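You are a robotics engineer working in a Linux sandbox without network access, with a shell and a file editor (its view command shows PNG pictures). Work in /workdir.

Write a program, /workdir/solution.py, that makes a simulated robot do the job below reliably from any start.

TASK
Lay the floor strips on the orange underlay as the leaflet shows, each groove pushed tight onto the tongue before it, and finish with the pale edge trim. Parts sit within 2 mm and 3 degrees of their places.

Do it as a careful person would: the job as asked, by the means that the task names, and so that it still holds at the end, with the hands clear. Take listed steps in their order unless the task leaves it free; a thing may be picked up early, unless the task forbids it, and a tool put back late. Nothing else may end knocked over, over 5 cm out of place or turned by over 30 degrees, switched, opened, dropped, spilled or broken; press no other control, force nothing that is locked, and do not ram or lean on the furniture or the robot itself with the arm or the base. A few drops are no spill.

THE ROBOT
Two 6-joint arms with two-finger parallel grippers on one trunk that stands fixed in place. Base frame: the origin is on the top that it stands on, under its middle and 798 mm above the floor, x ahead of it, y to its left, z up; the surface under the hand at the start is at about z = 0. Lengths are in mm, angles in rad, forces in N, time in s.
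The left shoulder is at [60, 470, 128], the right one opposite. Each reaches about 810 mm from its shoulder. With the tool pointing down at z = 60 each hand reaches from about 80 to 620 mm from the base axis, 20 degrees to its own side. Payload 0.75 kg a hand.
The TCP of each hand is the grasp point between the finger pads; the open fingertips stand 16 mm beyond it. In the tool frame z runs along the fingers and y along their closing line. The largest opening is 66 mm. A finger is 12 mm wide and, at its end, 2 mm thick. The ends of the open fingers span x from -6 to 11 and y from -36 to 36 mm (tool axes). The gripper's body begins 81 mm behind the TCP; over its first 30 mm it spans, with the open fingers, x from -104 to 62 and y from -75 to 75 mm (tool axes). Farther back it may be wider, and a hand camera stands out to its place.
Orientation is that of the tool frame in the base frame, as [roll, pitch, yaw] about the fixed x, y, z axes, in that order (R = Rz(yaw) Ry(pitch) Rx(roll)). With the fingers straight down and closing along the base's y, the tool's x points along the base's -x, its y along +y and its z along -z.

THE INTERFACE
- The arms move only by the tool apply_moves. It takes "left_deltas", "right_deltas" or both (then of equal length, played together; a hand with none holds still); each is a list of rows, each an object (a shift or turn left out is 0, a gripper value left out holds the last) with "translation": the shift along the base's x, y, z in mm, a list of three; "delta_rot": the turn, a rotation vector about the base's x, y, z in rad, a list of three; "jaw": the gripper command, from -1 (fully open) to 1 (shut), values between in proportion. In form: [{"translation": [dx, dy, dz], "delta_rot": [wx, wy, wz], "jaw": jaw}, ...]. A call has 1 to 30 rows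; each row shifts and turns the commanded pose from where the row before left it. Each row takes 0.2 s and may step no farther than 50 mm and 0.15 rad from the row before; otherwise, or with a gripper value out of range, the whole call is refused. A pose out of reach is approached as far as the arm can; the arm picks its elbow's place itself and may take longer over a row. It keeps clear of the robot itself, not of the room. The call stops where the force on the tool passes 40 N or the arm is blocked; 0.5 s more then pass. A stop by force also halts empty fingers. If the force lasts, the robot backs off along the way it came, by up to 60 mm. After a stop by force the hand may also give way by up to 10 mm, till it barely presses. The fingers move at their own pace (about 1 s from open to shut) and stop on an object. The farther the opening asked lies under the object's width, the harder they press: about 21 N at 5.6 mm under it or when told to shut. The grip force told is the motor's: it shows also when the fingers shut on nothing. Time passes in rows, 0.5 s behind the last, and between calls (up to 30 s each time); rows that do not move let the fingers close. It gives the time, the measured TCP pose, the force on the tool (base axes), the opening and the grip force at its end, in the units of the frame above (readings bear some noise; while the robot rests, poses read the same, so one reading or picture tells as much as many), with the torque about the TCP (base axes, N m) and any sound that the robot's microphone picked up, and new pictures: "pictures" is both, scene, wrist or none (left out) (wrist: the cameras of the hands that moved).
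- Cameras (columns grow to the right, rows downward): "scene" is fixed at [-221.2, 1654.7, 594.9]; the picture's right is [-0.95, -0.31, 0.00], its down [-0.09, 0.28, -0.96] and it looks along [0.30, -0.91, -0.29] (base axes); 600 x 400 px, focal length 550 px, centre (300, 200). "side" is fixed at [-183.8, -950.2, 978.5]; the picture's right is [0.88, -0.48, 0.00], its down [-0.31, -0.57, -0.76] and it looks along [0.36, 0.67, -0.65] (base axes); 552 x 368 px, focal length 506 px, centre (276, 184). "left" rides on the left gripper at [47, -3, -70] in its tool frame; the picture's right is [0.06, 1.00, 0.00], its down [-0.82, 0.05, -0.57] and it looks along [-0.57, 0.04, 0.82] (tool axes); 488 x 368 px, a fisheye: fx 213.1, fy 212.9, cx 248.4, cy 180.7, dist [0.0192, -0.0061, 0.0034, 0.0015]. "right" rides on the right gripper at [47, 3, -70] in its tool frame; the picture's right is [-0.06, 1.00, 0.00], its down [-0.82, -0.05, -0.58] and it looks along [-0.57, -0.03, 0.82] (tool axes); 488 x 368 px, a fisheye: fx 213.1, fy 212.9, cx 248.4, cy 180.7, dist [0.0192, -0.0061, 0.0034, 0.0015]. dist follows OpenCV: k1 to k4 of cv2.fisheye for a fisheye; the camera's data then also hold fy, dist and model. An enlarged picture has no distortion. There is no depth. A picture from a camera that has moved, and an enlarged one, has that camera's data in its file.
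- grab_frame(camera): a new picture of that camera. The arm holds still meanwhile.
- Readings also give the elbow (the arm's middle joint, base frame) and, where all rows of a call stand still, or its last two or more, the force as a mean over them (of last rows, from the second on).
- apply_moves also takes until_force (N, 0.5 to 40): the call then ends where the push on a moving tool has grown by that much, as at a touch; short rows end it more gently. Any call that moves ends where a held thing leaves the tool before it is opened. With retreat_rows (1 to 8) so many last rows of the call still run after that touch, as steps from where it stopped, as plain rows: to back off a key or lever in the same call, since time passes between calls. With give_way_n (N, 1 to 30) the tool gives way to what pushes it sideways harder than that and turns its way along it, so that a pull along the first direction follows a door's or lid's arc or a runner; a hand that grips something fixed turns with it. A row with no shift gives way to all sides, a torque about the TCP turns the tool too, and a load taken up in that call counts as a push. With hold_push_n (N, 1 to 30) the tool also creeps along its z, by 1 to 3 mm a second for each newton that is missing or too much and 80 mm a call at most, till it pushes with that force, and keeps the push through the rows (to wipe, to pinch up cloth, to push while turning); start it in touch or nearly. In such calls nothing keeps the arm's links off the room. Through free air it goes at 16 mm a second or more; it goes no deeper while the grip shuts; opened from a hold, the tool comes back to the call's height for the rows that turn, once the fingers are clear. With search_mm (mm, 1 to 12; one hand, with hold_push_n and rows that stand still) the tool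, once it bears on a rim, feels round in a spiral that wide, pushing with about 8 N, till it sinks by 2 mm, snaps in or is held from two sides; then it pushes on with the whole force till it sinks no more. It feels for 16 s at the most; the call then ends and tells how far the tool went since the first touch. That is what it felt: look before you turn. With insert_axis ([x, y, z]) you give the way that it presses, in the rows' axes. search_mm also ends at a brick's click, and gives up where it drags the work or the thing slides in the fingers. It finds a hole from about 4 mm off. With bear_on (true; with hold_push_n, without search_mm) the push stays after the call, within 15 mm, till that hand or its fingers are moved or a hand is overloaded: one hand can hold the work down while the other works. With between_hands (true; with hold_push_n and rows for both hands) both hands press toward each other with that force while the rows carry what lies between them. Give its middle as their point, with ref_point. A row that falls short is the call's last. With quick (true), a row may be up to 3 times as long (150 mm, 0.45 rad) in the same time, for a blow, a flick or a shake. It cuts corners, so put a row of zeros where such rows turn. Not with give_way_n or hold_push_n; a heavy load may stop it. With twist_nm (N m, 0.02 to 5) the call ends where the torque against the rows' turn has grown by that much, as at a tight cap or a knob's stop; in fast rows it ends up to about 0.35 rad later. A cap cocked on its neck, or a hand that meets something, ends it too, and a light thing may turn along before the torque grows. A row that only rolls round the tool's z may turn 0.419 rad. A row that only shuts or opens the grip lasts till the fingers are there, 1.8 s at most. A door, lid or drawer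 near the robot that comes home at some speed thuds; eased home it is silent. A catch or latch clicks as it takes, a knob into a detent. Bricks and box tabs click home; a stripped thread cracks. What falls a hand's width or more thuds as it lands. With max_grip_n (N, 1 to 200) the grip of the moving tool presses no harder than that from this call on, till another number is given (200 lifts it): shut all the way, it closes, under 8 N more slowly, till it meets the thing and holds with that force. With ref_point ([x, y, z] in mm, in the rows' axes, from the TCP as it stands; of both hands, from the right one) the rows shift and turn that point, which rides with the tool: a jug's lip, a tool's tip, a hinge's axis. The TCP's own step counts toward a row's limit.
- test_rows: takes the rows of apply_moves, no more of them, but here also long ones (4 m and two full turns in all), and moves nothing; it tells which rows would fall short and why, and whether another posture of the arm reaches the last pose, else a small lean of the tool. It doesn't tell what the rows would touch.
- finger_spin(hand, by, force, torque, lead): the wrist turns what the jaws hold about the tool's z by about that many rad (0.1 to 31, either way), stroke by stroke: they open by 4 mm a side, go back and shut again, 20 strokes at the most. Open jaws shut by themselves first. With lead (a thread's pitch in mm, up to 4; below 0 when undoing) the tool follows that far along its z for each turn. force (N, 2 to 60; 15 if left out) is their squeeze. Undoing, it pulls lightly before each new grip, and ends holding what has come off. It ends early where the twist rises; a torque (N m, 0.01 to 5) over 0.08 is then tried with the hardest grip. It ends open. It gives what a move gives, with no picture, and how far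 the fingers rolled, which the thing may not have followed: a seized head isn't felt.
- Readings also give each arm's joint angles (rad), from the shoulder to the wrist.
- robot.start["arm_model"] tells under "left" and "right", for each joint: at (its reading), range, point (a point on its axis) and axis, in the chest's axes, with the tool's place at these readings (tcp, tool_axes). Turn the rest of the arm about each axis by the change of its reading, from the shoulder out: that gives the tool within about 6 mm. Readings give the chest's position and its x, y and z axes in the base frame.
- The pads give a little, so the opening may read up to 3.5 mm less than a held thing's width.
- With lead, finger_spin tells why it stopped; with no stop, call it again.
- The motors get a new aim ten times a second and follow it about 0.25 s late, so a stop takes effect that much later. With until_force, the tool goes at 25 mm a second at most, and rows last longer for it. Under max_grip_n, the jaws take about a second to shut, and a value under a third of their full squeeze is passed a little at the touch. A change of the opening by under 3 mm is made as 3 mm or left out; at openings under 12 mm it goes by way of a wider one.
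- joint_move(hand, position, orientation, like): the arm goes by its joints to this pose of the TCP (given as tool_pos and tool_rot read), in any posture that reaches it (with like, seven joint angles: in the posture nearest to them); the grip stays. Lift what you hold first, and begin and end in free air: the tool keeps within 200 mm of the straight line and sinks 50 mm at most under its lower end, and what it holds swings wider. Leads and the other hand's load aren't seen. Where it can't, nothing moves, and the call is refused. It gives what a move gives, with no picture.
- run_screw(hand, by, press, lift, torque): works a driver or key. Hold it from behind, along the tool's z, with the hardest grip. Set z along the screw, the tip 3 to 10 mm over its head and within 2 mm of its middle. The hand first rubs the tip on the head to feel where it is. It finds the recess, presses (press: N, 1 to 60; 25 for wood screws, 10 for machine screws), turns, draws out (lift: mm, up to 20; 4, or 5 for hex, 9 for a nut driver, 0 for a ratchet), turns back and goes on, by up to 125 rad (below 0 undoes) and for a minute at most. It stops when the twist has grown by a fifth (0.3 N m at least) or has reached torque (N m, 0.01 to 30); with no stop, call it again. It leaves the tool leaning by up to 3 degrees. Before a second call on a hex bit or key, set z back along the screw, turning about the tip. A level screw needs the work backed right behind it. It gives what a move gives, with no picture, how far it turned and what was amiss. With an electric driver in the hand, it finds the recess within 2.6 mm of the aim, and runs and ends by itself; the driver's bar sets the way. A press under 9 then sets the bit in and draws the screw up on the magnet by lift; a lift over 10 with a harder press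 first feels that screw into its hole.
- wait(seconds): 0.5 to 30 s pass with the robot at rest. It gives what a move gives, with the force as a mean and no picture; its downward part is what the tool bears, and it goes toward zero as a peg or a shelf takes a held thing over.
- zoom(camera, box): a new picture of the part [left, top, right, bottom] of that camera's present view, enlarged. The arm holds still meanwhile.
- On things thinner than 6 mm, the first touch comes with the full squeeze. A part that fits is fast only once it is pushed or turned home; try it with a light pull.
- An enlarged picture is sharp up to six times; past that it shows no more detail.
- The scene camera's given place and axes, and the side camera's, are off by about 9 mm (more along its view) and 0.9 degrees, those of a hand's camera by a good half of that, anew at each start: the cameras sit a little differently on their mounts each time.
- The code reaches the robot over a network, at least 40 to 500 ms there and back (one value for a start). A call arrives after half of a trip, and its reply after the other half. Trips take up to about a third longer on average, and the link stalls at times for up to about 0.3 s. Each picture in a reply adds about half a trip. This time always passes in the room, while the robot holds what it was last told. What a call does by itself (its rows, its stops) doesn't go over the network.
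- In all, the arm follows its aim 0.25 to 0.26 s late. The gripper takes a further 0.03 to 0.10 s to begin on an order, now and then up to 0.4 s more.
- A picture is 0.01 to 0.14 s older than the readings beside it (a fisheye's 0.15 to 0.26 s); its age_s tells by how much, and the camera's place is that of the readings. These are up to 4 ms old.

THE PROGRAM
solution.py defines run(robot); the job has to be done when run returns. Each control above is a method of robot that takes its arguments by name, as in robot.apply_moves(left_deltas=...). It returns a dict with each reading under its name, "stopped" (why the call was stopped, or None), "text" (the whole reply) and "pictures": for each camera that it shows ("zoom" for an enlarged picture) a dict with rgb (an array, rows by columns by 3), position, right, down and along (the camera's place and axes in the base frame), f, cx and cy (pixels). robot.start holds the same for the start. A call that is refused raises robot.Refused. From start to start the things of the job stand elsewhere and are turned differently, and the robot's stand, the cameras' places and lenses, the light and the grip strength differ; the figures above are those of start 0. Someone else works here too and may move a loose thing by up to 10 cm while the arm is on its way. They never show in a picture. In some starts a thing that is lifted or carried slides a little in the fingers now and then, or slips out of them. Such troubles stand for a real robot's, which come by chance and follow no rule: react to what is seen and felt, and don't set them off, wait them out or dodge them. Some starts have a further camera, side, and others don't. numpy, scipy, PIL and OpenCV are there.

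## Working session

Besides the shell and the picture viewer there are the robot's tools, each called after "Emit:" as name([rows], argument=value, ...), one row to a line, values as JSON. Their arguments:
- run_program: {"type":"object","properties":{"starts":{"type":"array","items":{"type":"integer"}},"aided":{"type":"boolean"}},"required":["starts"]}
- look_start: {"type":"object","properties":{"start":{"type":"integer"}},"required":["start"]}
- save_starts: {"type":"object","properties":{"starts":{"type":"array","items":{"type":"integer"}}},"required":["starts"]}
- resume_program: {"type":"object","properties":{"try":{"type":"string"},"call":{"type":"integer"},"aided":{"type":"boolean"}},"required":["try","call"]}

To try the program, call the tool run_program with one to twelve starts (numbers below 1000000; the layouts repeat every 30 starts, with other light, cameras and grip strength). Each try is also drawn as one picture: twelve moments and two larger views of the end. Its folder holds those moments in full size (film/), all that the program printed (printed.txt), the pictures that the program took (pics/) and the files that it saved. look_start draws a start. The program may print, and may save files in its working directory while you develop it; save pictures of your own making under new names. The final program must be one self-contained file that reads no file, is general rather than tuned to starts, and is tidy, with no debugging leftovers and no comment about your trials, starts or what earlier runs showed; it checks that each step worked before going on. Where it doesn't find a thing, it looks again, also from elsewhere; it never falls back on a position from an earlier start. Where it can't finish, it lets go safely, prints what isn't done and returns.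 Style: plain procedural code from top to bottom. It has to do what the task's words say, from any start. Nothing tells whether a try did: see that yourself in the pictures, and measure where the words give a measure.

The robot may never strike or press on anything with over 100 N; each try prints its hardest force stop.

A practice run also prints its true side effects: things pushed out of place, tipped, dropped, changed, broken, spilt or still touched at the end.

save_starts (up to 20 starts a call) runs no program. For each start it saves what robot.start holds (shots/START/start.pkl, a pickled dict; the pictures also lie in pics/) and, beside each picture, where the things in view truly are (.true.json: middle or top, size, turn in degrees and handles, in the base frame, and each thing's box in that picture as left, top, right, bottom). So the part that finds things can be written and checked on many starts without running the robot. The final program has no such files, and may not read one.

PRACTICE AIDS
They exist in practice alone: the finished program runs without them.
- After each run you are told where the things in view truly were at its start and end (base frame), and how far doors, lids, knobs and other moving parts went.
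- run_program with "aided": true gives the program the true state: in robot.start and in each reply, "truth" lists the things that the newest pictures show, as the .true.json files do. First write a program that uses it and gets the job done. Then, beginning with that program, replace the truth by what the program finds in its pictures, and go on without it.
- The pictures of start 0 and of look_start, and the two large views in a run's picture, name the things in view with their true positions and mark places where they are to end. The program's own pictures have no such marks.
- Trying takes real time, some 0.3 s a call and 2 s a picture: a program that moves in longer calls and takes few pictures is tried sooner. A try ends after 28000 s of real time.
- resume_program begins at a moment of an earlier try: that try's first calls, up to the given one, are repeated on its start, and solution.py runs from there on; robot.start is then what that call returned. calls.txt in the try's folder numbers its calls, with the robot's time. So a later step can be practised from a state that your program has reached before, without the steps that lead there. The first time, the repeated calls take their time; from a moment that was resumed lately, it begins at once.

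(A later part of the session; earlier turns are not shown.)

View /workdir/v1.png

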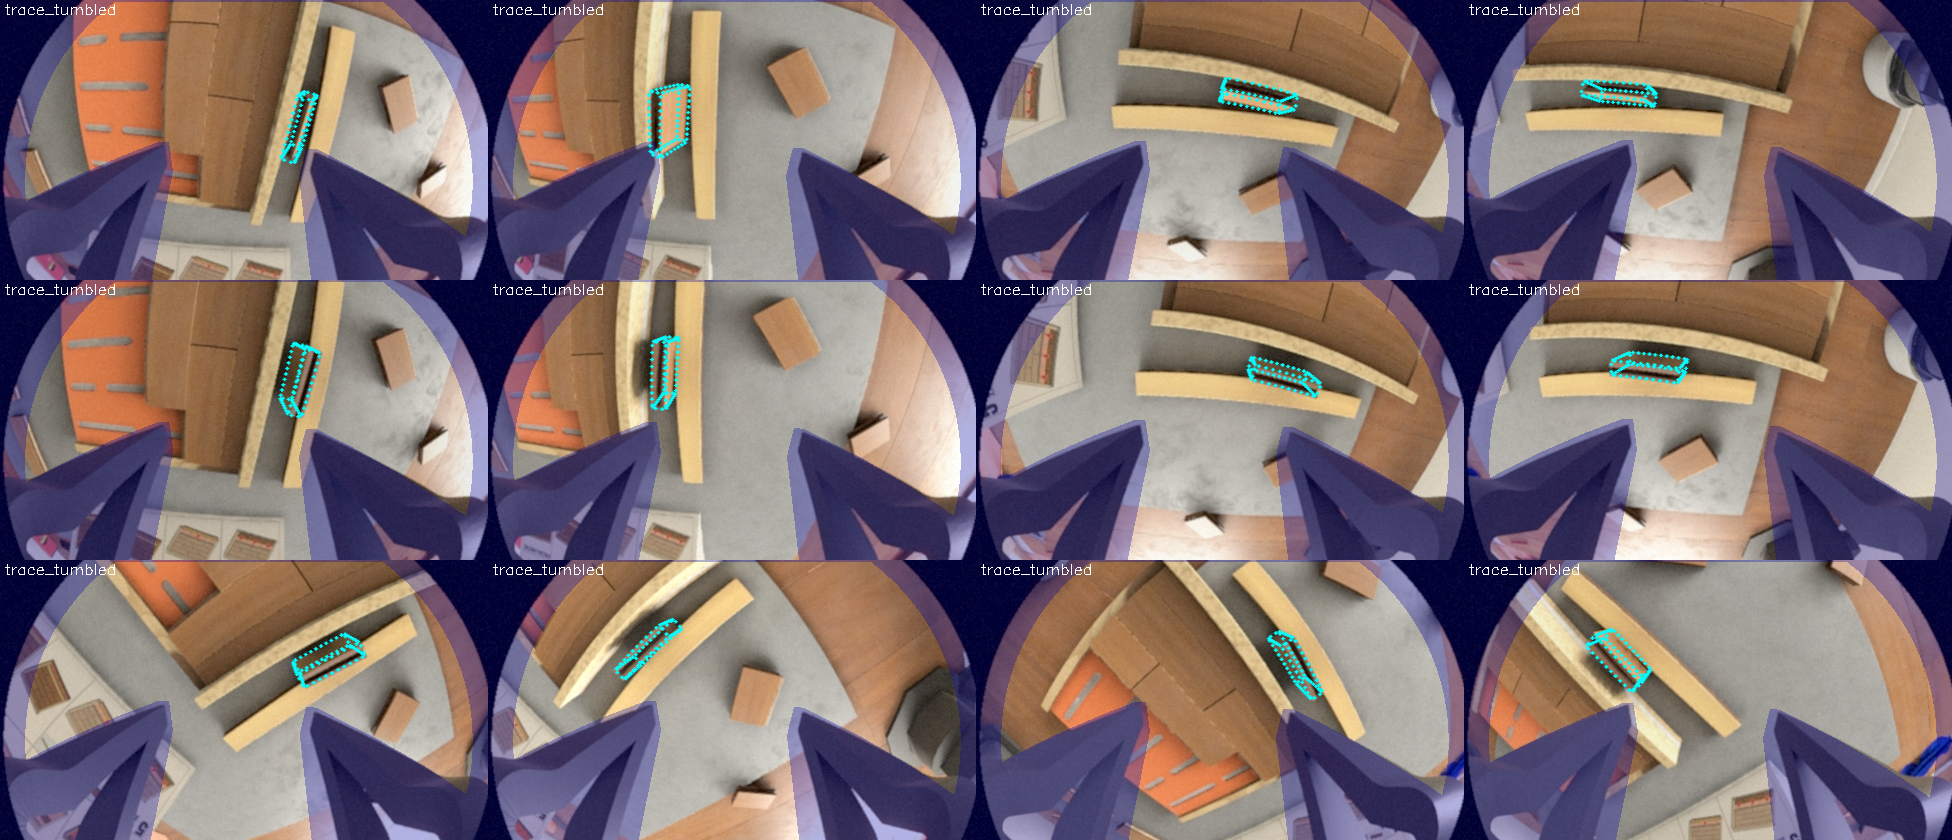

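```bash
cd /workdir && awk '{t=substr($1,2)+0} t>=631&&t<=682' runs/022_start163/out.txt | grep -v "fit \[" | cut -c1-170; echo; awk '{t=substr($1,2)+0} t>=1460&&t<=1484 || t>=1529&&t<=1540' runs/022_start160/out.txt | cut -c1-170; awk '{t=substr($1,2)+0} t>=537&&t<=590' runs/022_start160/out.txt | cut -c1-170 | tail -24
```

```text
t631   tongue_side { } {long [318.1 -122.4 53.9 y95] s1.00} -> True #440 v89 cpu0
t631   is_upside_down { } {long [317.6 -122.6 54.0 y96] s1.00} -> False #440 v89 cpu0
t631  examine {long [327.8 -119.7 40.0 y109] s1.00} -> True #440 v89 cpu4
t631    FOUND [ 317.8 -123.2   46.6] tilt 4  awk 2 | true [321.0, -126.0, 44.0] y-265 tilt 4
t631  plan {long [317.6 -122.6 54.0 y96] s1.00} {long [-70.0 -20.5 15.0 y0]} -> (right [2.4 -2.5 2.4 y-0] None) #440 v89 cpu0
t638       . r f [ 319.2 -117.7   98. ] err [ 0.7 -0.8 -0.5] [0.  0.2 0. ] F [ 5.5 -3.  -0.7] op 61.9
t639       . r f [ 319.2 -117.7   83.2] err [ 0.9 -0.  -0.5] [ 0.1  0.1 -0.1] F [ 1.1 -0.4  1.7] op 61.9
t640       . r f [ 320.1 -118.1   62.3] err [0.3 0.9 1.5] [0.2 0.2 0.2] F [-0.8 -0.4  6. ] op 61.8
t641       . r T [ 320.2 -118.3   59.3] err [0.3 1.4 3.9] [-0.   0.4  0.3] F [-1.6 -1.3 16.5] op 61.0
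t642       . r T [ 320.2 -118.4   57.3] err [0.3 1.8 5.8] [-0.1  0.4  0.3] F [-1.9 -2.6 17.6] op 61.0
t642  pick right {long [317.6 -122.6 54.0 y96] s1.00} [2.4 -2.5 2.4 y-0] -> None #446 v90 cpu0
t649   tongue_side { } {long [317.5 -122.6 55.2 y95] s1.00} -> True #450 v92 cpu0
t649   is_upside_down { } {long [317.4 -122.6 54.0 y96] s1.00} -> False #450 v92 cpu0
t649  examine {long [317.6 -122.6 54.0 y96] s1.00} -> True #450 v92 cpu1
t649  plan {long [317.4 -122.6 54.0 y96] s1.00} {long [-70.0 -20.5 15.0 y0]} -> (right [2.4 -2.5 2.4 y-0] None) #450 v92 cpu0
t656       . r f [ 318.8 -117.5   98. ] err [-0.2 -0.3 -0.1] [ 0.1  0.1 -0.1] F [ 4.8 -4.2 -1. ] op 61.9
t657       . r f [ 318.8 -117.5   83.1] err [ 0.  -0.5 -0.9] [ 0.1 -0.2  0.1] F [-1.3  0.3  2.8] op 61.9
t659       . r f [ 319.8 -118.4   62.6] err [-0.   0.2  0.6] [-0.   0.   0.4] F [ 0.2 -0.5  8.2] op 61.8
t660       . r T [ 320.  -118.6   59.6] err [0.1 0.6 3.2] [-0.2  0.1  0.5] F [-1.6 -0.9 16.2] op 61.2
t660       . r T [ 320.  -118.7   57.6] err [0.2 0.9 4.7] [-0.1  0.2  0.6] F [-0.8 -2.7 18.3] op 61.0
t660  pick right {long [317.4 -122.6 54.0 y96] s1.00} [2.4 -2.5 2.4 y-0] -> None #456 v93 cpu0
t668   tongue_side { } {long [317.8 -122.7 54.0 y96] s1.00} -> True #460 v95 cpu0
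t668   is_upside_down { } {long [317.4 -122.9 54.2 y96] s1.00} -> False #460 v95 cpu0
t668  examine {long [317.4 -122.6 54.0 y96] s1.00} -> True #460 v95 cpu1
t668   plan_drag {long [317.4 -122.9 54.2 y96] s1.00} -> (right [317.4 -122.9 70.2 y-84] [-23.2  19.    0. ]) #460 v95 cpu0
t671       . r f [ 317.4 -122.9   92.2] err [ 1.2 -0.6 -2.9] [-0.   0.2 -0. ] F [0.2 1.2 2.2] op 0.0
t672       . r T [ 317.4 -122.9   80.2] err [ 0.2 -0.2 -0.8] [ 0.1  0.1 -0.2] F [-0.3  0.5  2.6] op 0.0
t673       . r T [ 317.4 -122.9   78.2] err [-0.2 -0.3 -0.7] [ 0.1  0.1 -0.2] F [-1.1  0.4  2.8] op 0.0
t674       . r T [ 317.4 -122.9   76.2] err [-0.  -0.3 -0.6] [ 0.   0.  -0.2] F [-0.5  0.2  2.8] op 0.0
t675       . r T [ 317.4 -122.9   74.2] err [ 0.1 -0.3 -0.5] [ 0.   0.  -0.3] F [-0.1  0.7  2.9] op 0.0
t676       . r T [ 317.4 -122.9   72.2] err [-0.  -0.6 -0.8] [ 0.   0.  -0.3] F [-0.5  0.5  2.6] op 0.0
t676       . r T [ 317.4 -122.9   70.2] err [ 0.1 -0.6 -1.1] [ 0.  -0.1 -0.1] F [-1.7  0.3  1.4] op 0.0
t677       . r T [ 317.4 -122.9   68.2] err [ 0.1 -0.4  0.2] [ 0.1 -0.1 -0.1] F [-0.2 -0.2  9.2] op 0.0
t678       . r T [ 317.4 -122.9   66.2] err [-0.1 -0.4  2.1] [ 0.1 -0.2  0. ] F [ 0.4 -0.3 13.6] op 0.0
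t680       . r T [ 294.2 -103.8   66.2] err [-0.8  0.2  1.7] [ 0.3 -0.3  0. ] F [ 4.7 -3.  -0.3] op 0.0
t680  drag {long [317.4 -122.9 54.2 y96] s1.00} -> None #470 v95 cpu0

t1460       . fit [-0.  -0.   0.1  0.2 -0.1 -0. ] s0.64 m34.0 True
t1460       . fit [ 0.1 -0.5 -0.7  0.6  0.5 -0.2] s0.68 m24.9 True
t1460       . fit [-0.1 -0.1 -0.   0.2 -0.4 -0. ] s0.50 m19.4 True
t1460       . fit [ 0.2 -0.2 -0.3  0.4  0.3  0. ] s0.52 m14.2 True
t1460   tongue_side { } {long [124.1 68.1 17.9 y65] s1.00} -> True #839 v182 cpu0
t1460   is_upside_down { } {long [124.2 68.0 18.0 y65] s1.00} -> False #839 v182 cpu0
t1460  examine {long [123.4 68.3 17.0 y65] s1.00} -> True #839 v182 cpu4
t1460    FOUND [124.2  67.8  10.5] tilt 1  awk 22 | true [126.0, 68.0, 8.0] y65 tilt 0
t1460   plan_drag {long [124.2 68.0 18.0 y65] s1.00} -> (left [131.1 64.7 34.0 y-25] [12.8 27.1  0. ]) #839 v182 cpu0
t1471       . l f [131.1  64.7  98. ] err [ 0.8 -0.3 -0.1] [-0.3  0.1 -0.2] F [-3.4  6.3 -1. ] op 0.0
t1472       . l f [131.1  64.7  56. ] err [-0.1  0.6 -0.9] [ 0.  -0.1  0.2] F [-0.2  1.9  1.5] op 0.0
t1474       . l T [131.1  64.7  44. ] err [ 0.4 -0.8  1.1] [-0.  -0.   0.1] F [ 0.7 -0.8  3. ] op 0.0
t1475       . l T [131.1  64.7  42. ] err [ 0.1 -0.8  1.2] [-0.  -0.   0.1] F [ 0.6 -0.7  2.3] op 0.0
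t1476       . l T [131.1  64.7  40. ] err [ 0.1 -0.7  0.9] [ 0.  -0.1  0.2] F [ 0.6 -0.   2. ] op 0.0
t1477       . l T [131.1  64.7  38. ] err [-0.1  0.   0.3] [0.  0.  0.2] F [ 0.4 -2.1  1.6] op 0.0
t1478       . l T [131.1  64.7  36. ] err [ 0.  -0.3  0.1] [0.1 0.  0.3] F [ 0.5 -1.4  2.9] op 0.0
t1479       . l T [131.1  64.7  34. ] err [-0.  -0.5 -0.2] [0.1 0.  0.3] F [ 0.6 -1.   0.8] op 0.0
t1480       . l T [131.1  64.7  32. ] err [-0.  -0.4  1.4] [-0.2 -0.   0.3] F [ 1.5 -0.9  8.4] op 0.0
t1482       . l T [144.   91.8  32. ] err [-5.4 -7.3  3.6] [-1.3  0.8  1.9] F [  1.5 -18.9  -1. ] op 0.0
t1482  drag {long [124.2 68.0 18.0 y65] s1.00} -> None #850 v182 cpu0
t1529       . fit [ 0.1  0.   0.  -0.3  0.2  0. ] s0.64 m33.1 True
t1529       . fit [-0.1  0.1  0.2  0.3 -0.4  0.2] s0.64 m23.0 True
t1529       . fit [ 0.2  1.2 -2.8 -0.1 -0.4  0. ] s0.52 m18.8 True
t1529       . fit [-0.  -1.2 -3.   0.3  0.4 -0.1] s0.52 m9.7 True
t1529   tongue_side { } {long [124.2 67.9 17.9 y65] s1.00} -> True #875 v194 cpu0
t1529   is_upside_down { } {long [123.2 68.7 15.2 y65] s1.00} -> False #875 v194 cpu0
t1529  examine {long [124.2 68.4 20.2 y65] s1.00} -> True #875 v194 cpu5
t1529    FOUND [123.   68.7   7.7] tilt 1  awk 21 | true [126.0, 68.0, 8.0] y65 tilt 0
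t1529  plan {long [123.2 68.7 15.2 y65] s1.00} {long [70.0 -20.5 15.0 y0]} -> (left [34.7 -2.5 2.5 y180] [-80.0 30.0 30.0 y90]) #875 v194 cpu1
t1532       . l f [141.2  99.2  98. ] err [-0.6 -1.2  0.7] [-0.2  0.3  0.3] F [ 2.2 -6.  -0.7] op 61.9
t1534       . l f [141.2  99.2  44. ] err [ 1.9 -5.6 12.4] [1.1 1.3 0.5] F [-2.2  5.  24.5] op 60.8
t1534       . fit [-0.3  0.3  1.9 -1.1 -0.2 -0.3] s0.54 m30.8 True
t1536       . l f [140.3  99.1  40.1] err [ 3.1 -7.4 15.2] [1.7 1.8 0.2] F [-1.6  7.5 34.1] op 60.8
t1538       . l f [140.3  99.1  40.1] err [ 2.9 -7.3 15. ] [1.8 2.  0.5] F [-1.5  6.9 32.3] op 61.2
t1539    STOP stopped in row 5 (left hand): the force on the tool passed its limit at 43 N (the readings are from after the stop); the commanded pose is now the measured 
t1539       . l f [140.2  98.9  26.1] err [  3.6 -10.6  28.6] [2.6 3.1 0.8] F [-1.   2.9  4.2] op 61.6
t1539  pick left {long [123.2 68.7 15.2 y65] s1.00} [34.7 -2.5 2.5 y180] -> None #881 v195 cpu0
t537    FOUND [ 350.5 -266.5   16.5] tilt 0 flipped awk 0 | true [352.0, -265.0, 17.0] y-50 tilt 180
t537  plan {short [350.6 -266.5 24.0 y-50] s1.00} {short [-105.0 24.5 15.0 y0]} -> (right [-12.0 -2.5 2.0 y180] None) #328 v62 cpu0
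t545       . r f [ 341.3 -258.9   98. ] err [ 0.4 -0.2 -1.1] [-0.1 -0.2 -0.3] F [4.6 4.5 0.4] op 61.9
t546       . r f [ 341.3 -258.9   53.1] err [ 0.6 -0.1 -0.7] [-0.2  0.   0.4] F [ 0.6 -0.4  1.7] op 61.9
t546       . fit [-1.   1.   0.8  0.2 -0.5  0. ] s0.84 m25.8 True
t548       . r f [ 341.  -257.4   33.7] err [ 0.8 -0.3 -0.1] [ 0.1  0.1 -0. ] F [0.4 0.5 2.4] op 61.9
t550       . r T [ 341.  -257.5   30.7] err [ 0.9 -0.3 -0. ] [0.1 0.1 0. ] F [0.4 1.1 2.2] op 61.9
t551       . r T [ 341.  -257.5   28.7] err [ 1.1 -0.1 -0.1] [0.1 0.1 0. ] F [1.7 1.1 2.3] op 61.9
t552       . r T [ 341.  -257.5   26.7] err [ 0.2 -0.8  0.4] [0.1 0.1 0. ] F [0.9 0.8 2.6] op 61.9
t553       . r T [ 341.  -257.5   24.7] err [ 0.3 -0.7  0.1] [0.1 0.1 0. ] F [0.8 0.9 2.5] op 61.9
t554       . r T [ 341.  -257.5   22.7] err [ 0.6 -0.5  1.8] [-0.1  0.1  0. ] F [-0.1 -0.8  8.5] op 61.6
t556  pick right {short [350.6 -266.5 24.0 y-50] s1.00} [-12.0 -2.5 2.0 y180] -> [-11.2 -2.5 -0.3 y180] #338 v63 cpu0
t557       . r f [ 342.5 -257.4   98. ] err [ 1.6 -0.2 -0.6] [ 0.1 -0.1 -0.2] F [-0.3  0.1 -4.8] op 49.0
t560       . r f [ 330. -150.  175.] err [-1.5  0.3 -0.3] [ 0.1  0.2 -0.2] F [-2.4 -5.  -3. ] op 49.0
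t564       . r f [330.   0. 175.] err [-0.3 -0.5 -1. ] [ 0.4  0.1 -0.1] F [-4.1 -4.8  1.2] op 49.0
t566       . l f [330. 150. 175.] err [ 0.3  0.9 -0.5] [-0.   0.3  0.1] F [-3.5  2.7 -0.8] op 65.7
t570       . l f [362.5  59.3 173.6] err [ 1.3 -0.1 -0.6] [-0.  -0.2  0.1] F [-4.2  2.4  1.4] op 65.7
t570       . fit [-0.1  0.8  3.3  0.8 -1.   0.6] s0.81 m21.9 True
t572       . l f [363.   42.2 174. ] err [-0.1 -0.5  0.8] [ 0.1  0.1 -0.3] F [-4.5  2.9  1.5] op 65.7
t574       . l f [362.6  19.2 174.4] err [-0.6 -0.1  0. ] [ 0.   0.  -0.4] F [-4.   4.4  0.9] op 65.7
t578       . r f [330.7 -58.8 175.9] err [ 0.5 -0.1  0.3] [ 0.2  0.  -0.2] F [ 4.   5.6 -3.5] op 65.7
t582       . r f [ 330. -150.  175.] err [-0.7 -1.1 -1.4] [ 0.2 -0.1  0.1] F [-5.  -6.  -2.4] op 65.7
t588       . l f [330. 150. 175.] err [0.4 0.  0.1] [ 0.1 -0.3  0.3] F [-4.6  4.6 -0.8] op 48.6
t588   turn_over right {short [350.6 -266.5 24.0 y-50] s1.00} [-11.2 -2.5 -0.3 y180] -> (left [-21.8 -2.5 2.0 y-0]) #352 v64 cpu0
```

```bash
cd /workdir && wc -l src/* && cat src/a_head.py src/b_move.py src/c_view.py
```

```text
  124 src/a_head.py
  186 src/b_move.py
   94 src/c_view.py
  141 src/d_bay.py
  249 src/e_part.py
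  185 src/f_plan.py
  280 src/g_look.py
  298 src/h_work.py
 1557 total
"""Lays the strip floor in the sample bay, row by row, and finishes it with the edge trim.

Poses are 4x4 matrices in the base frame (mm).  The frame of the bay lies on the underlay, with x
along the rows and y toward the back wall.  The frame of a part lies in the middle of its top face,
with x along its length and y toward its groove, so a laid part is turned just as the bay is.
"""
import cv2
import numpy as np
from scipy import ndimage
from scipy.optimize import least_squares
from scipy.spatial import cKDTree
from scipy.spatial.transform import Rotation

# The parts and the bay.
LENGTH = {"long": 140.0, "short": 70.0, "trim": 280.0}
WIDTH = {"long": 45.0, "short": 45.0, "trim": 28.0}
TONGUE = {"long": 5.0, "short": 5.0, "trim": 0.0}
THICK = 15.0
ROWS = [["long", "long"], ["short", "long", "short"], ["long", "long"], ["short", "long", "short"], ["trim"]]
BOARD_Z, UNDERLAY_Z = 9.0, 32.0
BAY_X, BAY_Y, RAIL_X, RAIL_Z, WALL_Y, WALL_Z, STARTER_Y = 156.0, 132.5, 141.0, 9.0, 118.0, 30.0, 92.0
SLOT_PITCH, SLOT_HALF = 56.0, 4.0
SLOTS = [[(-123.5, -25.0), (-6.0, 85.5)], [(-123.5, -80.0), (-61.5, 40.0)]]

# The robot.
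HANDS = ("right", "left")
SIDE = {"right": -1, "left": 1}
UPPER_ARM, FOREARM, HAND_LENGTH, FINGER_TIP = np.array([59.5, 0.0, 300.0]), 300.0, 199.75, 16.0
TAPER = 0.39        # the slope of a finger's back
MAX_REACH = 588.0
TRUNK = 172.0       # how far before the robot's axis an arm has to stay
JOINT_LOW = np.array([-2.4, -1.4, 0.2, -1.4, 0.3, -2.85])
JOINT_HIGH = np.array([2.4, 1.4, 2.55, 1.4, 2.05, 2.85])

# The way of working.
CLEAR_Z = 98.0      # the height of the TCP on its way
SET_BACK = 18.0     # how far before its place a part is set down, to leave room for the finger
TIGHT = 0.48        # the widest dark line that counts as a tight seam
WORK_X = (75.0, 590.0)  # the near and the far end of the work area
HEIGHTS = (22.0, 38.0, 50.0, 62.0)  # where the top of a loose part may be: on the board, on another part, in the bay, on the rows


# ---------------------------------------------------------------- poses

def shift(x=0.0, y=0.0, z=0.0):
    pose = np.eye(4)
    pose[:3, 3] = x, y, z
    return pose


def turn(x=0.0, y=0.0, z=0.0):
    pose = np.eye(4)
    pose[:3, :3] = cv2.Rodrigues(np.array([x, y, z], float))[0]
    return pose


def nudge(six):
    """The pose of three shifts and a rotation vector."""
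    return shift(*six[:3]) @ turn(*six[3:])


def difference(start, end):
    """The three shifts and the rotation vector that lead from start to end, in the axes of start."""
    step = np.linalg.inv(start) @ end
    return np.r_[step[:3, 3], Rotation.from_matrix(step[:3, :3]).as_rotvec()]


def carry(pose, points):
    return np.asarray(points, float) @ pose[:3, :3].T + pose[:3, 3]


def heading(pose):
    return np.arctan2(pose[1, 0], pose[0, 0])


def level(pose, z):
    """The pose laid flat at the height z."""
    return shift(pose[0, 3], pose[1, 3], z) @ turn(z=heading(pose))


def box(x, y, z):
    """The eight corners of a box that is given by its three ranges."""
    return np.array([[a, b, c] for a in x for b in y for c in z], float)


CORNERS = box((-1, 1), (-1, 1), (-1, 1))
EDGES = np.array([(k, k + bit) for k in range(8) for bit in (1, 2, 4) if not k & bit])
DOWN = turn(y=np.pi)
BELOW = np.array([0.0, 0.0, -1.0])


# ---------------------------------------------------------------- kinematics

def shoulder(hand):
    return np.array([60.0, 470.0 * SIDE[hand], 128.0])


def forward(hand, q):
    upper = shift(*shoulder(hand)) @ turn(z=q[0]) @ turn(y=q[1])
    wrist = upper @ shift(*UPPER_ARM) @ turn(y=q[2]) @ shift(z=FOREARM)
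    return wrist @ turn(z=q[3]) @ turn(y=q[4]) @ turn(z=q[5]) @ shift(z=HAND_LENGTH)


def wrist_reach(hand, pose):
    return pose[:3, 3] - HAND_LENGTH * pose[:3, 2] - shoulder(hand)


def inverse(hand, pose):
    wrist = wrist_reach(hand, pose)
    upper, crank = np.linalg.norm(UPPER_ARM), np.arctan2(UPPER_ARM[0], UPPER_ARM[2])
    bend = np.arccos(np.clip((wrist @ wrist - upper ** 2 - FOREARM ** 2) / (2 * upper * FOREARM), -1, 1))
    swing = np.arctan2(wrist[1], wrist[0])
    lift = np.arctan2(np.hypot(*wrist[:2]), wrist[2]) - np.arctan2(FOREARM * np.sin(bend), upper + FOREARM * np.cos(bend))
    rest = (turn(z=swing) @ turn(y=lift + bend)).T[:3, :3] @ pose[:3, :3]
    return np.array([swing, lift - crank, bend + crank, np.arctan2(rest[1, 2], rest[0, 2]),
                     np.arccos(np.clip(rest[2, 2], -1, 1)), np.arctan2(rest[2, 1], -rest[2, 0])])


def read_pose(reply, hand):
    pose = shift(*reply[hand + "_tool_pos"])
    pose[:3, :3] = Rotation.from_euler("xyz", reply[hand + "_tool_rot"]).as_matrix()
    return pose


# ---------------------------------------------------------------- moving the arms

def joints(job, hand):
    """The true joint angles."""
    return inverse(hand, read_pose(job["reply"], hand)) + job["arms"][hand]["offsets"]


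def tool(job, hand):
    """The true pose of the TCP."""
    return forward(hand, joints(job, hand))


def opening(job, hand):
    return job["reply"][hand + "_opening"]


def trunk_room(hand, pose):
    """How far the arm stays outside the room that the robot keeps free round its trunk."""
    x, y, _ = (shoulder(hand) + np.linspace(0, wrist_reach(hand, pose), 20)).T
    return np.hypot(x, y / 1.8).min() - TRUNK


def reachable(hand, pose):
    if np.linalg.norm(wrist_reach(hand, pose)) > MAX_REACH or trunk_room(hand, pose) < 0:
        return False
    q = inverse(hand, pose)
    return bool(((q > JOINT_LOW) & (q < JOINT_HIGH)).all())


def drawn_in(hand, pose):
    """The pose, shifted forward if it lies too near the trunk, and toward the shoulder if it lies too far from that."""
    pose = shift(max(-trunk_room(hand, pose) - 2, 0)) @ pose
    x, y, z = wrist_reach(hand, pose)
    excess = max(1 - np.sqrt((MAX_REACH + 4) ** 2 - z ** 2) / np.hypot(x, y), 0)
    return shift(-excess * x, -excess * y) @ pose


def raised(pose, z=CLEAR_Z):
    """The pose, lifted to the height z if it is lower."""
    return shift(z=max(z - pose[2, 3], 0)) @ pose


def path(hand, start, goal, step):
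    """Poses from start to goal, step mm apart.  The hand turns about the vertical, so what it holds stays level."""
    change = inverse(hand, goal) - inverse(hand, start)
    spin = heading(goal) - heading(start)
    spin += 2 * np.pi * round((change[0] - change[5] - spin) / (2 * np.pi))
    lean = difference(turn(z=spin) @ start, goal)[3:]
    way = goal[:3, 3] - start[:3, 3]
    count = int(max(np.linalg.norm(way) / step, np.hypot(spin, np.linalg.norm(lean)) / 0.13)) + 1
    return [drawn_in(hand, shift(*start[:3, 3] + share * way) @ turn(z=share * spin) @ shift(*-start[:3, 3]) @ start @ turn(*share * lean))
            for share in np.linspace(0, 1, count + 1)[1:]]


def slack(q):
    """How far each joint sags from its command, and how far friction lets it trail on either side of that."""
    upper, fore = turn(y=q[1])[:3, :3], turn(y=q[1] + q[2])[:3, :3]
    wrist = fore @ turn(z=q[3])[:3, :3]
    fingers = (wrist @ turn(y=q[4])[:3, :3])[:, 2]
    lever = (1.8 * (upper @ UPPER_ARM)[0] + FOREARM * fore[0, 2] + 60 * fingers[0]) / 600
    moment = np.cross(fingers, [0, 0, -1])
    sag = np.array([0, 3 + 19 * lever, 3, 9 * moment @ fore[:, 2], 3 + 6 * moment @ wrist[:, 1], 0])
    return sag / 1000, np.array([3.5, 10 + 10.5 * abs(lever), 10, 3, 5, 4.5]) / 1000


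def play(job, hand, rows):
    """Plays rows; tells whether they all ran.  After a stop the commanded pose is no longer known exactly."""
    for first in range(0, len(rows), 30):
        job["reply"] = job["robot"].apply_moves(**{hand + "_deltas": rows[first:first + 30]})
        if job["reply"]["stopped"] or "out of reach" in job["reply"]["text"]:
            job["arms"][hand].update(command=read_pose(job["reply"], hand), goal=tool(job, hand), known=False)
            return False
    return True


def jaw_for(width):
    return float(np.clip(1 - width / 33.0, -1, 1))


def set_jaws(job, hand, width):
    play(job, hand, [{"jaw": jaw_for(width)}])


def swing(job, hand, goal):
    """Goes through free air by the joints, which also makes the commanded pose known; tells whether the arm could."""
    arm = job["arms"][hand]
    command = forward(hand, inverse(hand, goal) - arm["offsets"])
    try:
        job["reply"] = job["robot"].joint_move(hand=hand, position=command[:3, 3].tolist(), like=job["reply"][hand + "_joint angles"],
                                               orientation=Rotation.from_matrix(command[:3, :3]).as_euler("xyz").tolist())
    except job["robot"].Refused:
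        return False
    arm.update(command=command, goal=goal, known=True)
    return True


def move(job, hand, goal, step=35.0, touching=False, width=None):
    """Goes straight to a true pose, leading each joint by what its sag and friction take; tells whether the move ran.

    A move that may touch something goes on from the last goal; a free one corrects and learns from what is read.
    """
    arm = job["arms"][hand]
    start = arm["goal"] if touching else tool(job, hand)
    poses = path(hand, start, goal, step)
    rows, before = [], inverse(hand, start)
    for pose in poses:
        q = inverse(hand, pose)
        way = np.clip((q - before) * len(poses) / 0.002, -1, 1)
        sag, friction = slack(q)
        lead = way * friction - sag + arm["lead"][0] * (1 - way) / 2 + arm["lead"][1] * (1 + way) / 2
        command = forward(hand, q + lead - arm["offsets"])
        translation = command[:3, 3] - arm["command"][:3, 3]
        rotation = Rotation.from_matrix(command[:3, :3] @ arm["command"][:3, :3].T).as_rotvec()
        count = int(max(np.linalg.norm(translation) / 49.5, np.linalg.norm(rotation) / 0.149)) + 1
        rows += [{"translation": (translation / count).tolist(), "delta_rot": (rotation / count).tolist()} for _ in range(count)]
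        arm["command"], before = command, q
    if width is not None:
        rows[0]["jaw"] = jaw_for(width)
        rows += [{}] * int(max(abs(width - opening(job, hand)) / 13 - len(rows), 0))
    arm["goal"] = poses[-1]
    if not play(job, hand, rows + [{}] * (not touching)):
        return False
    if arm["known"] and not touching:
        miss = np.clip(before - joints(job, hand), -0.006, 0.006)
        arm["lead"] = np.clip(arm["lead"] + 0.4 * miss * np.array([way == -1, way == 1]), -0.015, 0.015)
    return True


def settle(job, hand, goal, step=15.0):
    """Goes to a pose and, if the hand comes to rest well off it, once more; tells whether the moves ran."""
    if not move(job, hand, goal, step):
        return False
    return np.linalg.norm((goal - tool(job, hand))[:3, 3]) < 2 or move(job, hand, goal, step)


def shove(job, hand, direction, free, limit, lag, force):
    """Moves along a direction, past the first free mm in short steps, till something holds the hand back or it has gone limit mm.

    It is held back when it falls behind by lag, or by a little and with that much more force.  Tells whether it was.
    """
    start, least, light = job["arms"][hand]["goal"], 1.5, np.inf
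    for distance in np.arange(free, limit + lag + 2, 2.0):
        goal = shift(*direction * distance) @ start
        if not move(job, hand, goal, 6, touching=True):
            return False
        behind, push = (goal - tool(job, hand))[:3, 3] @ direction, -direction @ job["reply"][hand + "_wrist_force"]
        if behind > least + lag or (behind > least + 1.2 and push > light + force):
            return True
        if distance - behind > limit:
            return False
        least, light = np.clip(behind, 0, least), min(light, push)
    return False


def rise(job, hand):
    return tool(job, hand)[2, 3] > CLEAR_Z - 12 or move(job, hand, raised(tool(job, hand)), 20)


def park(job, hand):
    """Takes a hand up and out to its own side."""
    aside = shift(270, 400 * SIDE[hand], 220) @ DOWN
    rise(job, hand)
    if not swing(job, hand, aside):
        move(job, hand, aside)
    job["arms"][hand]["parked"] = True


def working_hand(job):
    return min(HANDS, key=lambda hand: job["arms"][hand]["parked"])


def travel(job, hand, goal, width=None):
    """Goes up, over and down to a pose, with the other hand out of the way; tells whether it got there."""
    for other in HANDS:
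        if other != hand and not job["arms"][other]["parked"]:
            park(job, other)
    job["arms"][hand]["parked"] = False
    if not rise(job, hand):
        return False
    if not job["arms"][hand]["known"]:
        swing(job, hand, drawn_in(hand, raised(tool(job, hand), CLEAR_Z + 20)))
    if goal[2, 3] < CLEAR_Z - 12:
        return move(job, hand, raised(goal), width=width) and move(job, hand, goal, 20)
    return move(job, hand, goal, width=width)


# ---------------------------------------------------------------- pictures

def project(view, points):
    """The pixels at which a view shows points of the base frame."""
    lens = view["picture"]
    x, y, z = np.moveaxis((np.asarray(points, float) - view["camera"][:3, 3]) @ view["camera"][:3, :3], -1, 0)
    if lens.get("model") == "fisheye":
        radius = np.maximum(np.hypot(x, y), 1e-9)
        angle = np.minimum(np.arctan2(radius, z), 1.6)
        scale = angle * np.polyval([*lens["dist"][::-1], 1.0], angle ** 2) / radius
    else:
        scale = 1 / np.maximum(z, 1e-3)
    return np.stack([lens["cx"] - 0.5 + lens["f"] * x * scale,
                     lens["cy"] - 0.5 + lens.get("fy", lens["f"]) * y * scale], -1)


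def sample(image, pixels):
    grid = pixels.reshape(len(pixels), -1, 2).astype(np.float32)
    return cv2.remap(image, grid, None, cv2.INTER_LINEAR).reshape(pixels.shape[:-1] + image.shape[2:])


def hide(view, corners):
    """Marks what lies behind a convex body as not to be used."""
    share = np.linspace(0, 1, 9)[:, None, None, None]
    outline = project(view, corners[:, None] * share + corners[None] * (1 - share)).reshape(-1, 2)
    cv2.fillConvexPoly(view["clear"], cv2.convexHull(np.clip(outline, -4000, 4000).astype(np.int32)), 0)


def make_view(arm, picture, reading, opening):
    """A picture of a hand's camera, with the true place of that camera and a mask of the pixels that show the room."""
    told = shift(*picture["position"])
    told[:3, :3] = Rotation.from_matrix(np.c_[picture["right"], picture["down"], picture["along"]]).as_matrix()
    q = inverse(arm["hand"], reading)
    tool = forward(arm["hand"], q + arm["offsets"])
    mount = np.linalg.inv(reading) @ told
    view = {"hand": arm["hand"], "picture": picture, "q": q, "mount": mount, "tool": tool, "camera": tool @ arm["mount_error"] @ mount,
            "image": cv2.GaussianBlur(picture["rgb"].astype(np.float32), (0, 0), 0.7)}
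    rows, columns = np.indices(picture["rgb"].shape[:2])
    inside = np.ones(rows.shape, bool)
    if picture.get("model") == "fisheye":
        inside = np.hypot(columns - picture["cx"], rows - picture["cy"]) < 1.05 * picture["f"]
    view["clear"] = np.pad(inside[2:-2, 2:-2], 2).astype(np.uint8)
    for side in (-1, 1):
        inner = side * (opening / 2 - 1.5)
        tip = box((-8, 8), (inner, inner + side * 5), (FINGER_TIP + 2,))
        root = box((-30, 18), (inner, inner + side * 45), (-58,))
        hide(view, carry(tool, np.r_[tip, root]))
    return view


# ---------------------------------------------------------------- edges

def edge(start, end, outward, spacing):
    """Sites along an edge of a model, each with its place, half a step along the edge and the outward direction."""
    start, end = np.array(start, float), np.array(end, float)
    count = max(1, int(round(np.linalg.norm(end - start) / spacing)))
    step = (end - start) / count
    return [np.r_[start + step * (k + 0.5), step / 2, outward] for k in range(count)]


def look_across(view, pose, sites, reach, count):
    """Samples a view in so many steps across each site of a model, as far as reach (mm) to either side.

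    Gives the size of a step (pixels), the colours, which of them show the room, and by how many pixels
    each site moves outward with each of the six ways in which the model can move.
    """
    points = carry(pose, sites[:, :3])
    pixels = project(view, points)
    along = project(view, points + sites[:, 3:6] @ pose[:3, :3].T) - pixels
    outward = project(view, points + sites[:, 6:9] @ pose[:3, :3].T) - pixels
    normal = along[:, ::-1] * [-1, 1] / np.maximum(np.linalg.norm(along, axis=1, keepdims=True), 1e-9)
    scale = (normal * outward).sum(1, keepdims=True)
    normal *= np.sign(scale)
    step = (np.clip(np.abs(scale) * reach, 2.0, count) + 1.5) / (count // 2)
    lines = pixels[:, None] + np.linspace(-0.8, 0.8, 5)[:, None] * along[:, None]
    probes = lines[:, :, None] + (np.arange(count) - count // 2)[:, None] * (step * normal)[:, None, None]
    usable = sample(view["clear"], probes).all(1) & (np.abs(scale) > 0.25)
    slope = np.stack([((project(view, points + 0.1 * axis) - pixels) * normal).sum(1) / 0.1 for axis in pose[:3, :3].T], 1)
    return step, sample(view["image"], probes).mean(1), ndimage.minimum_filter1d(usable, 3, axis=1), np.c_[slope, np.cross(sites[:, :3], slope)]


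def crests(strength, usable):
    """Keeps the strength of an edge only where it peaks."""
    peaks = (strength == ndimage.maximum_filter1d(strength, 3, axis=1)) & usable
    peaks[:, [0, -1]] = False
    return np.maximum(strength, 0) * peaks


def tinted(image):
    """The logarithm of colours, with changes of hue made to count more than changes of shade."""
    colours = np.log(image + 12)
    return 2 * colours - 1.2 * colours.mean(-1, keepdims=True)
```

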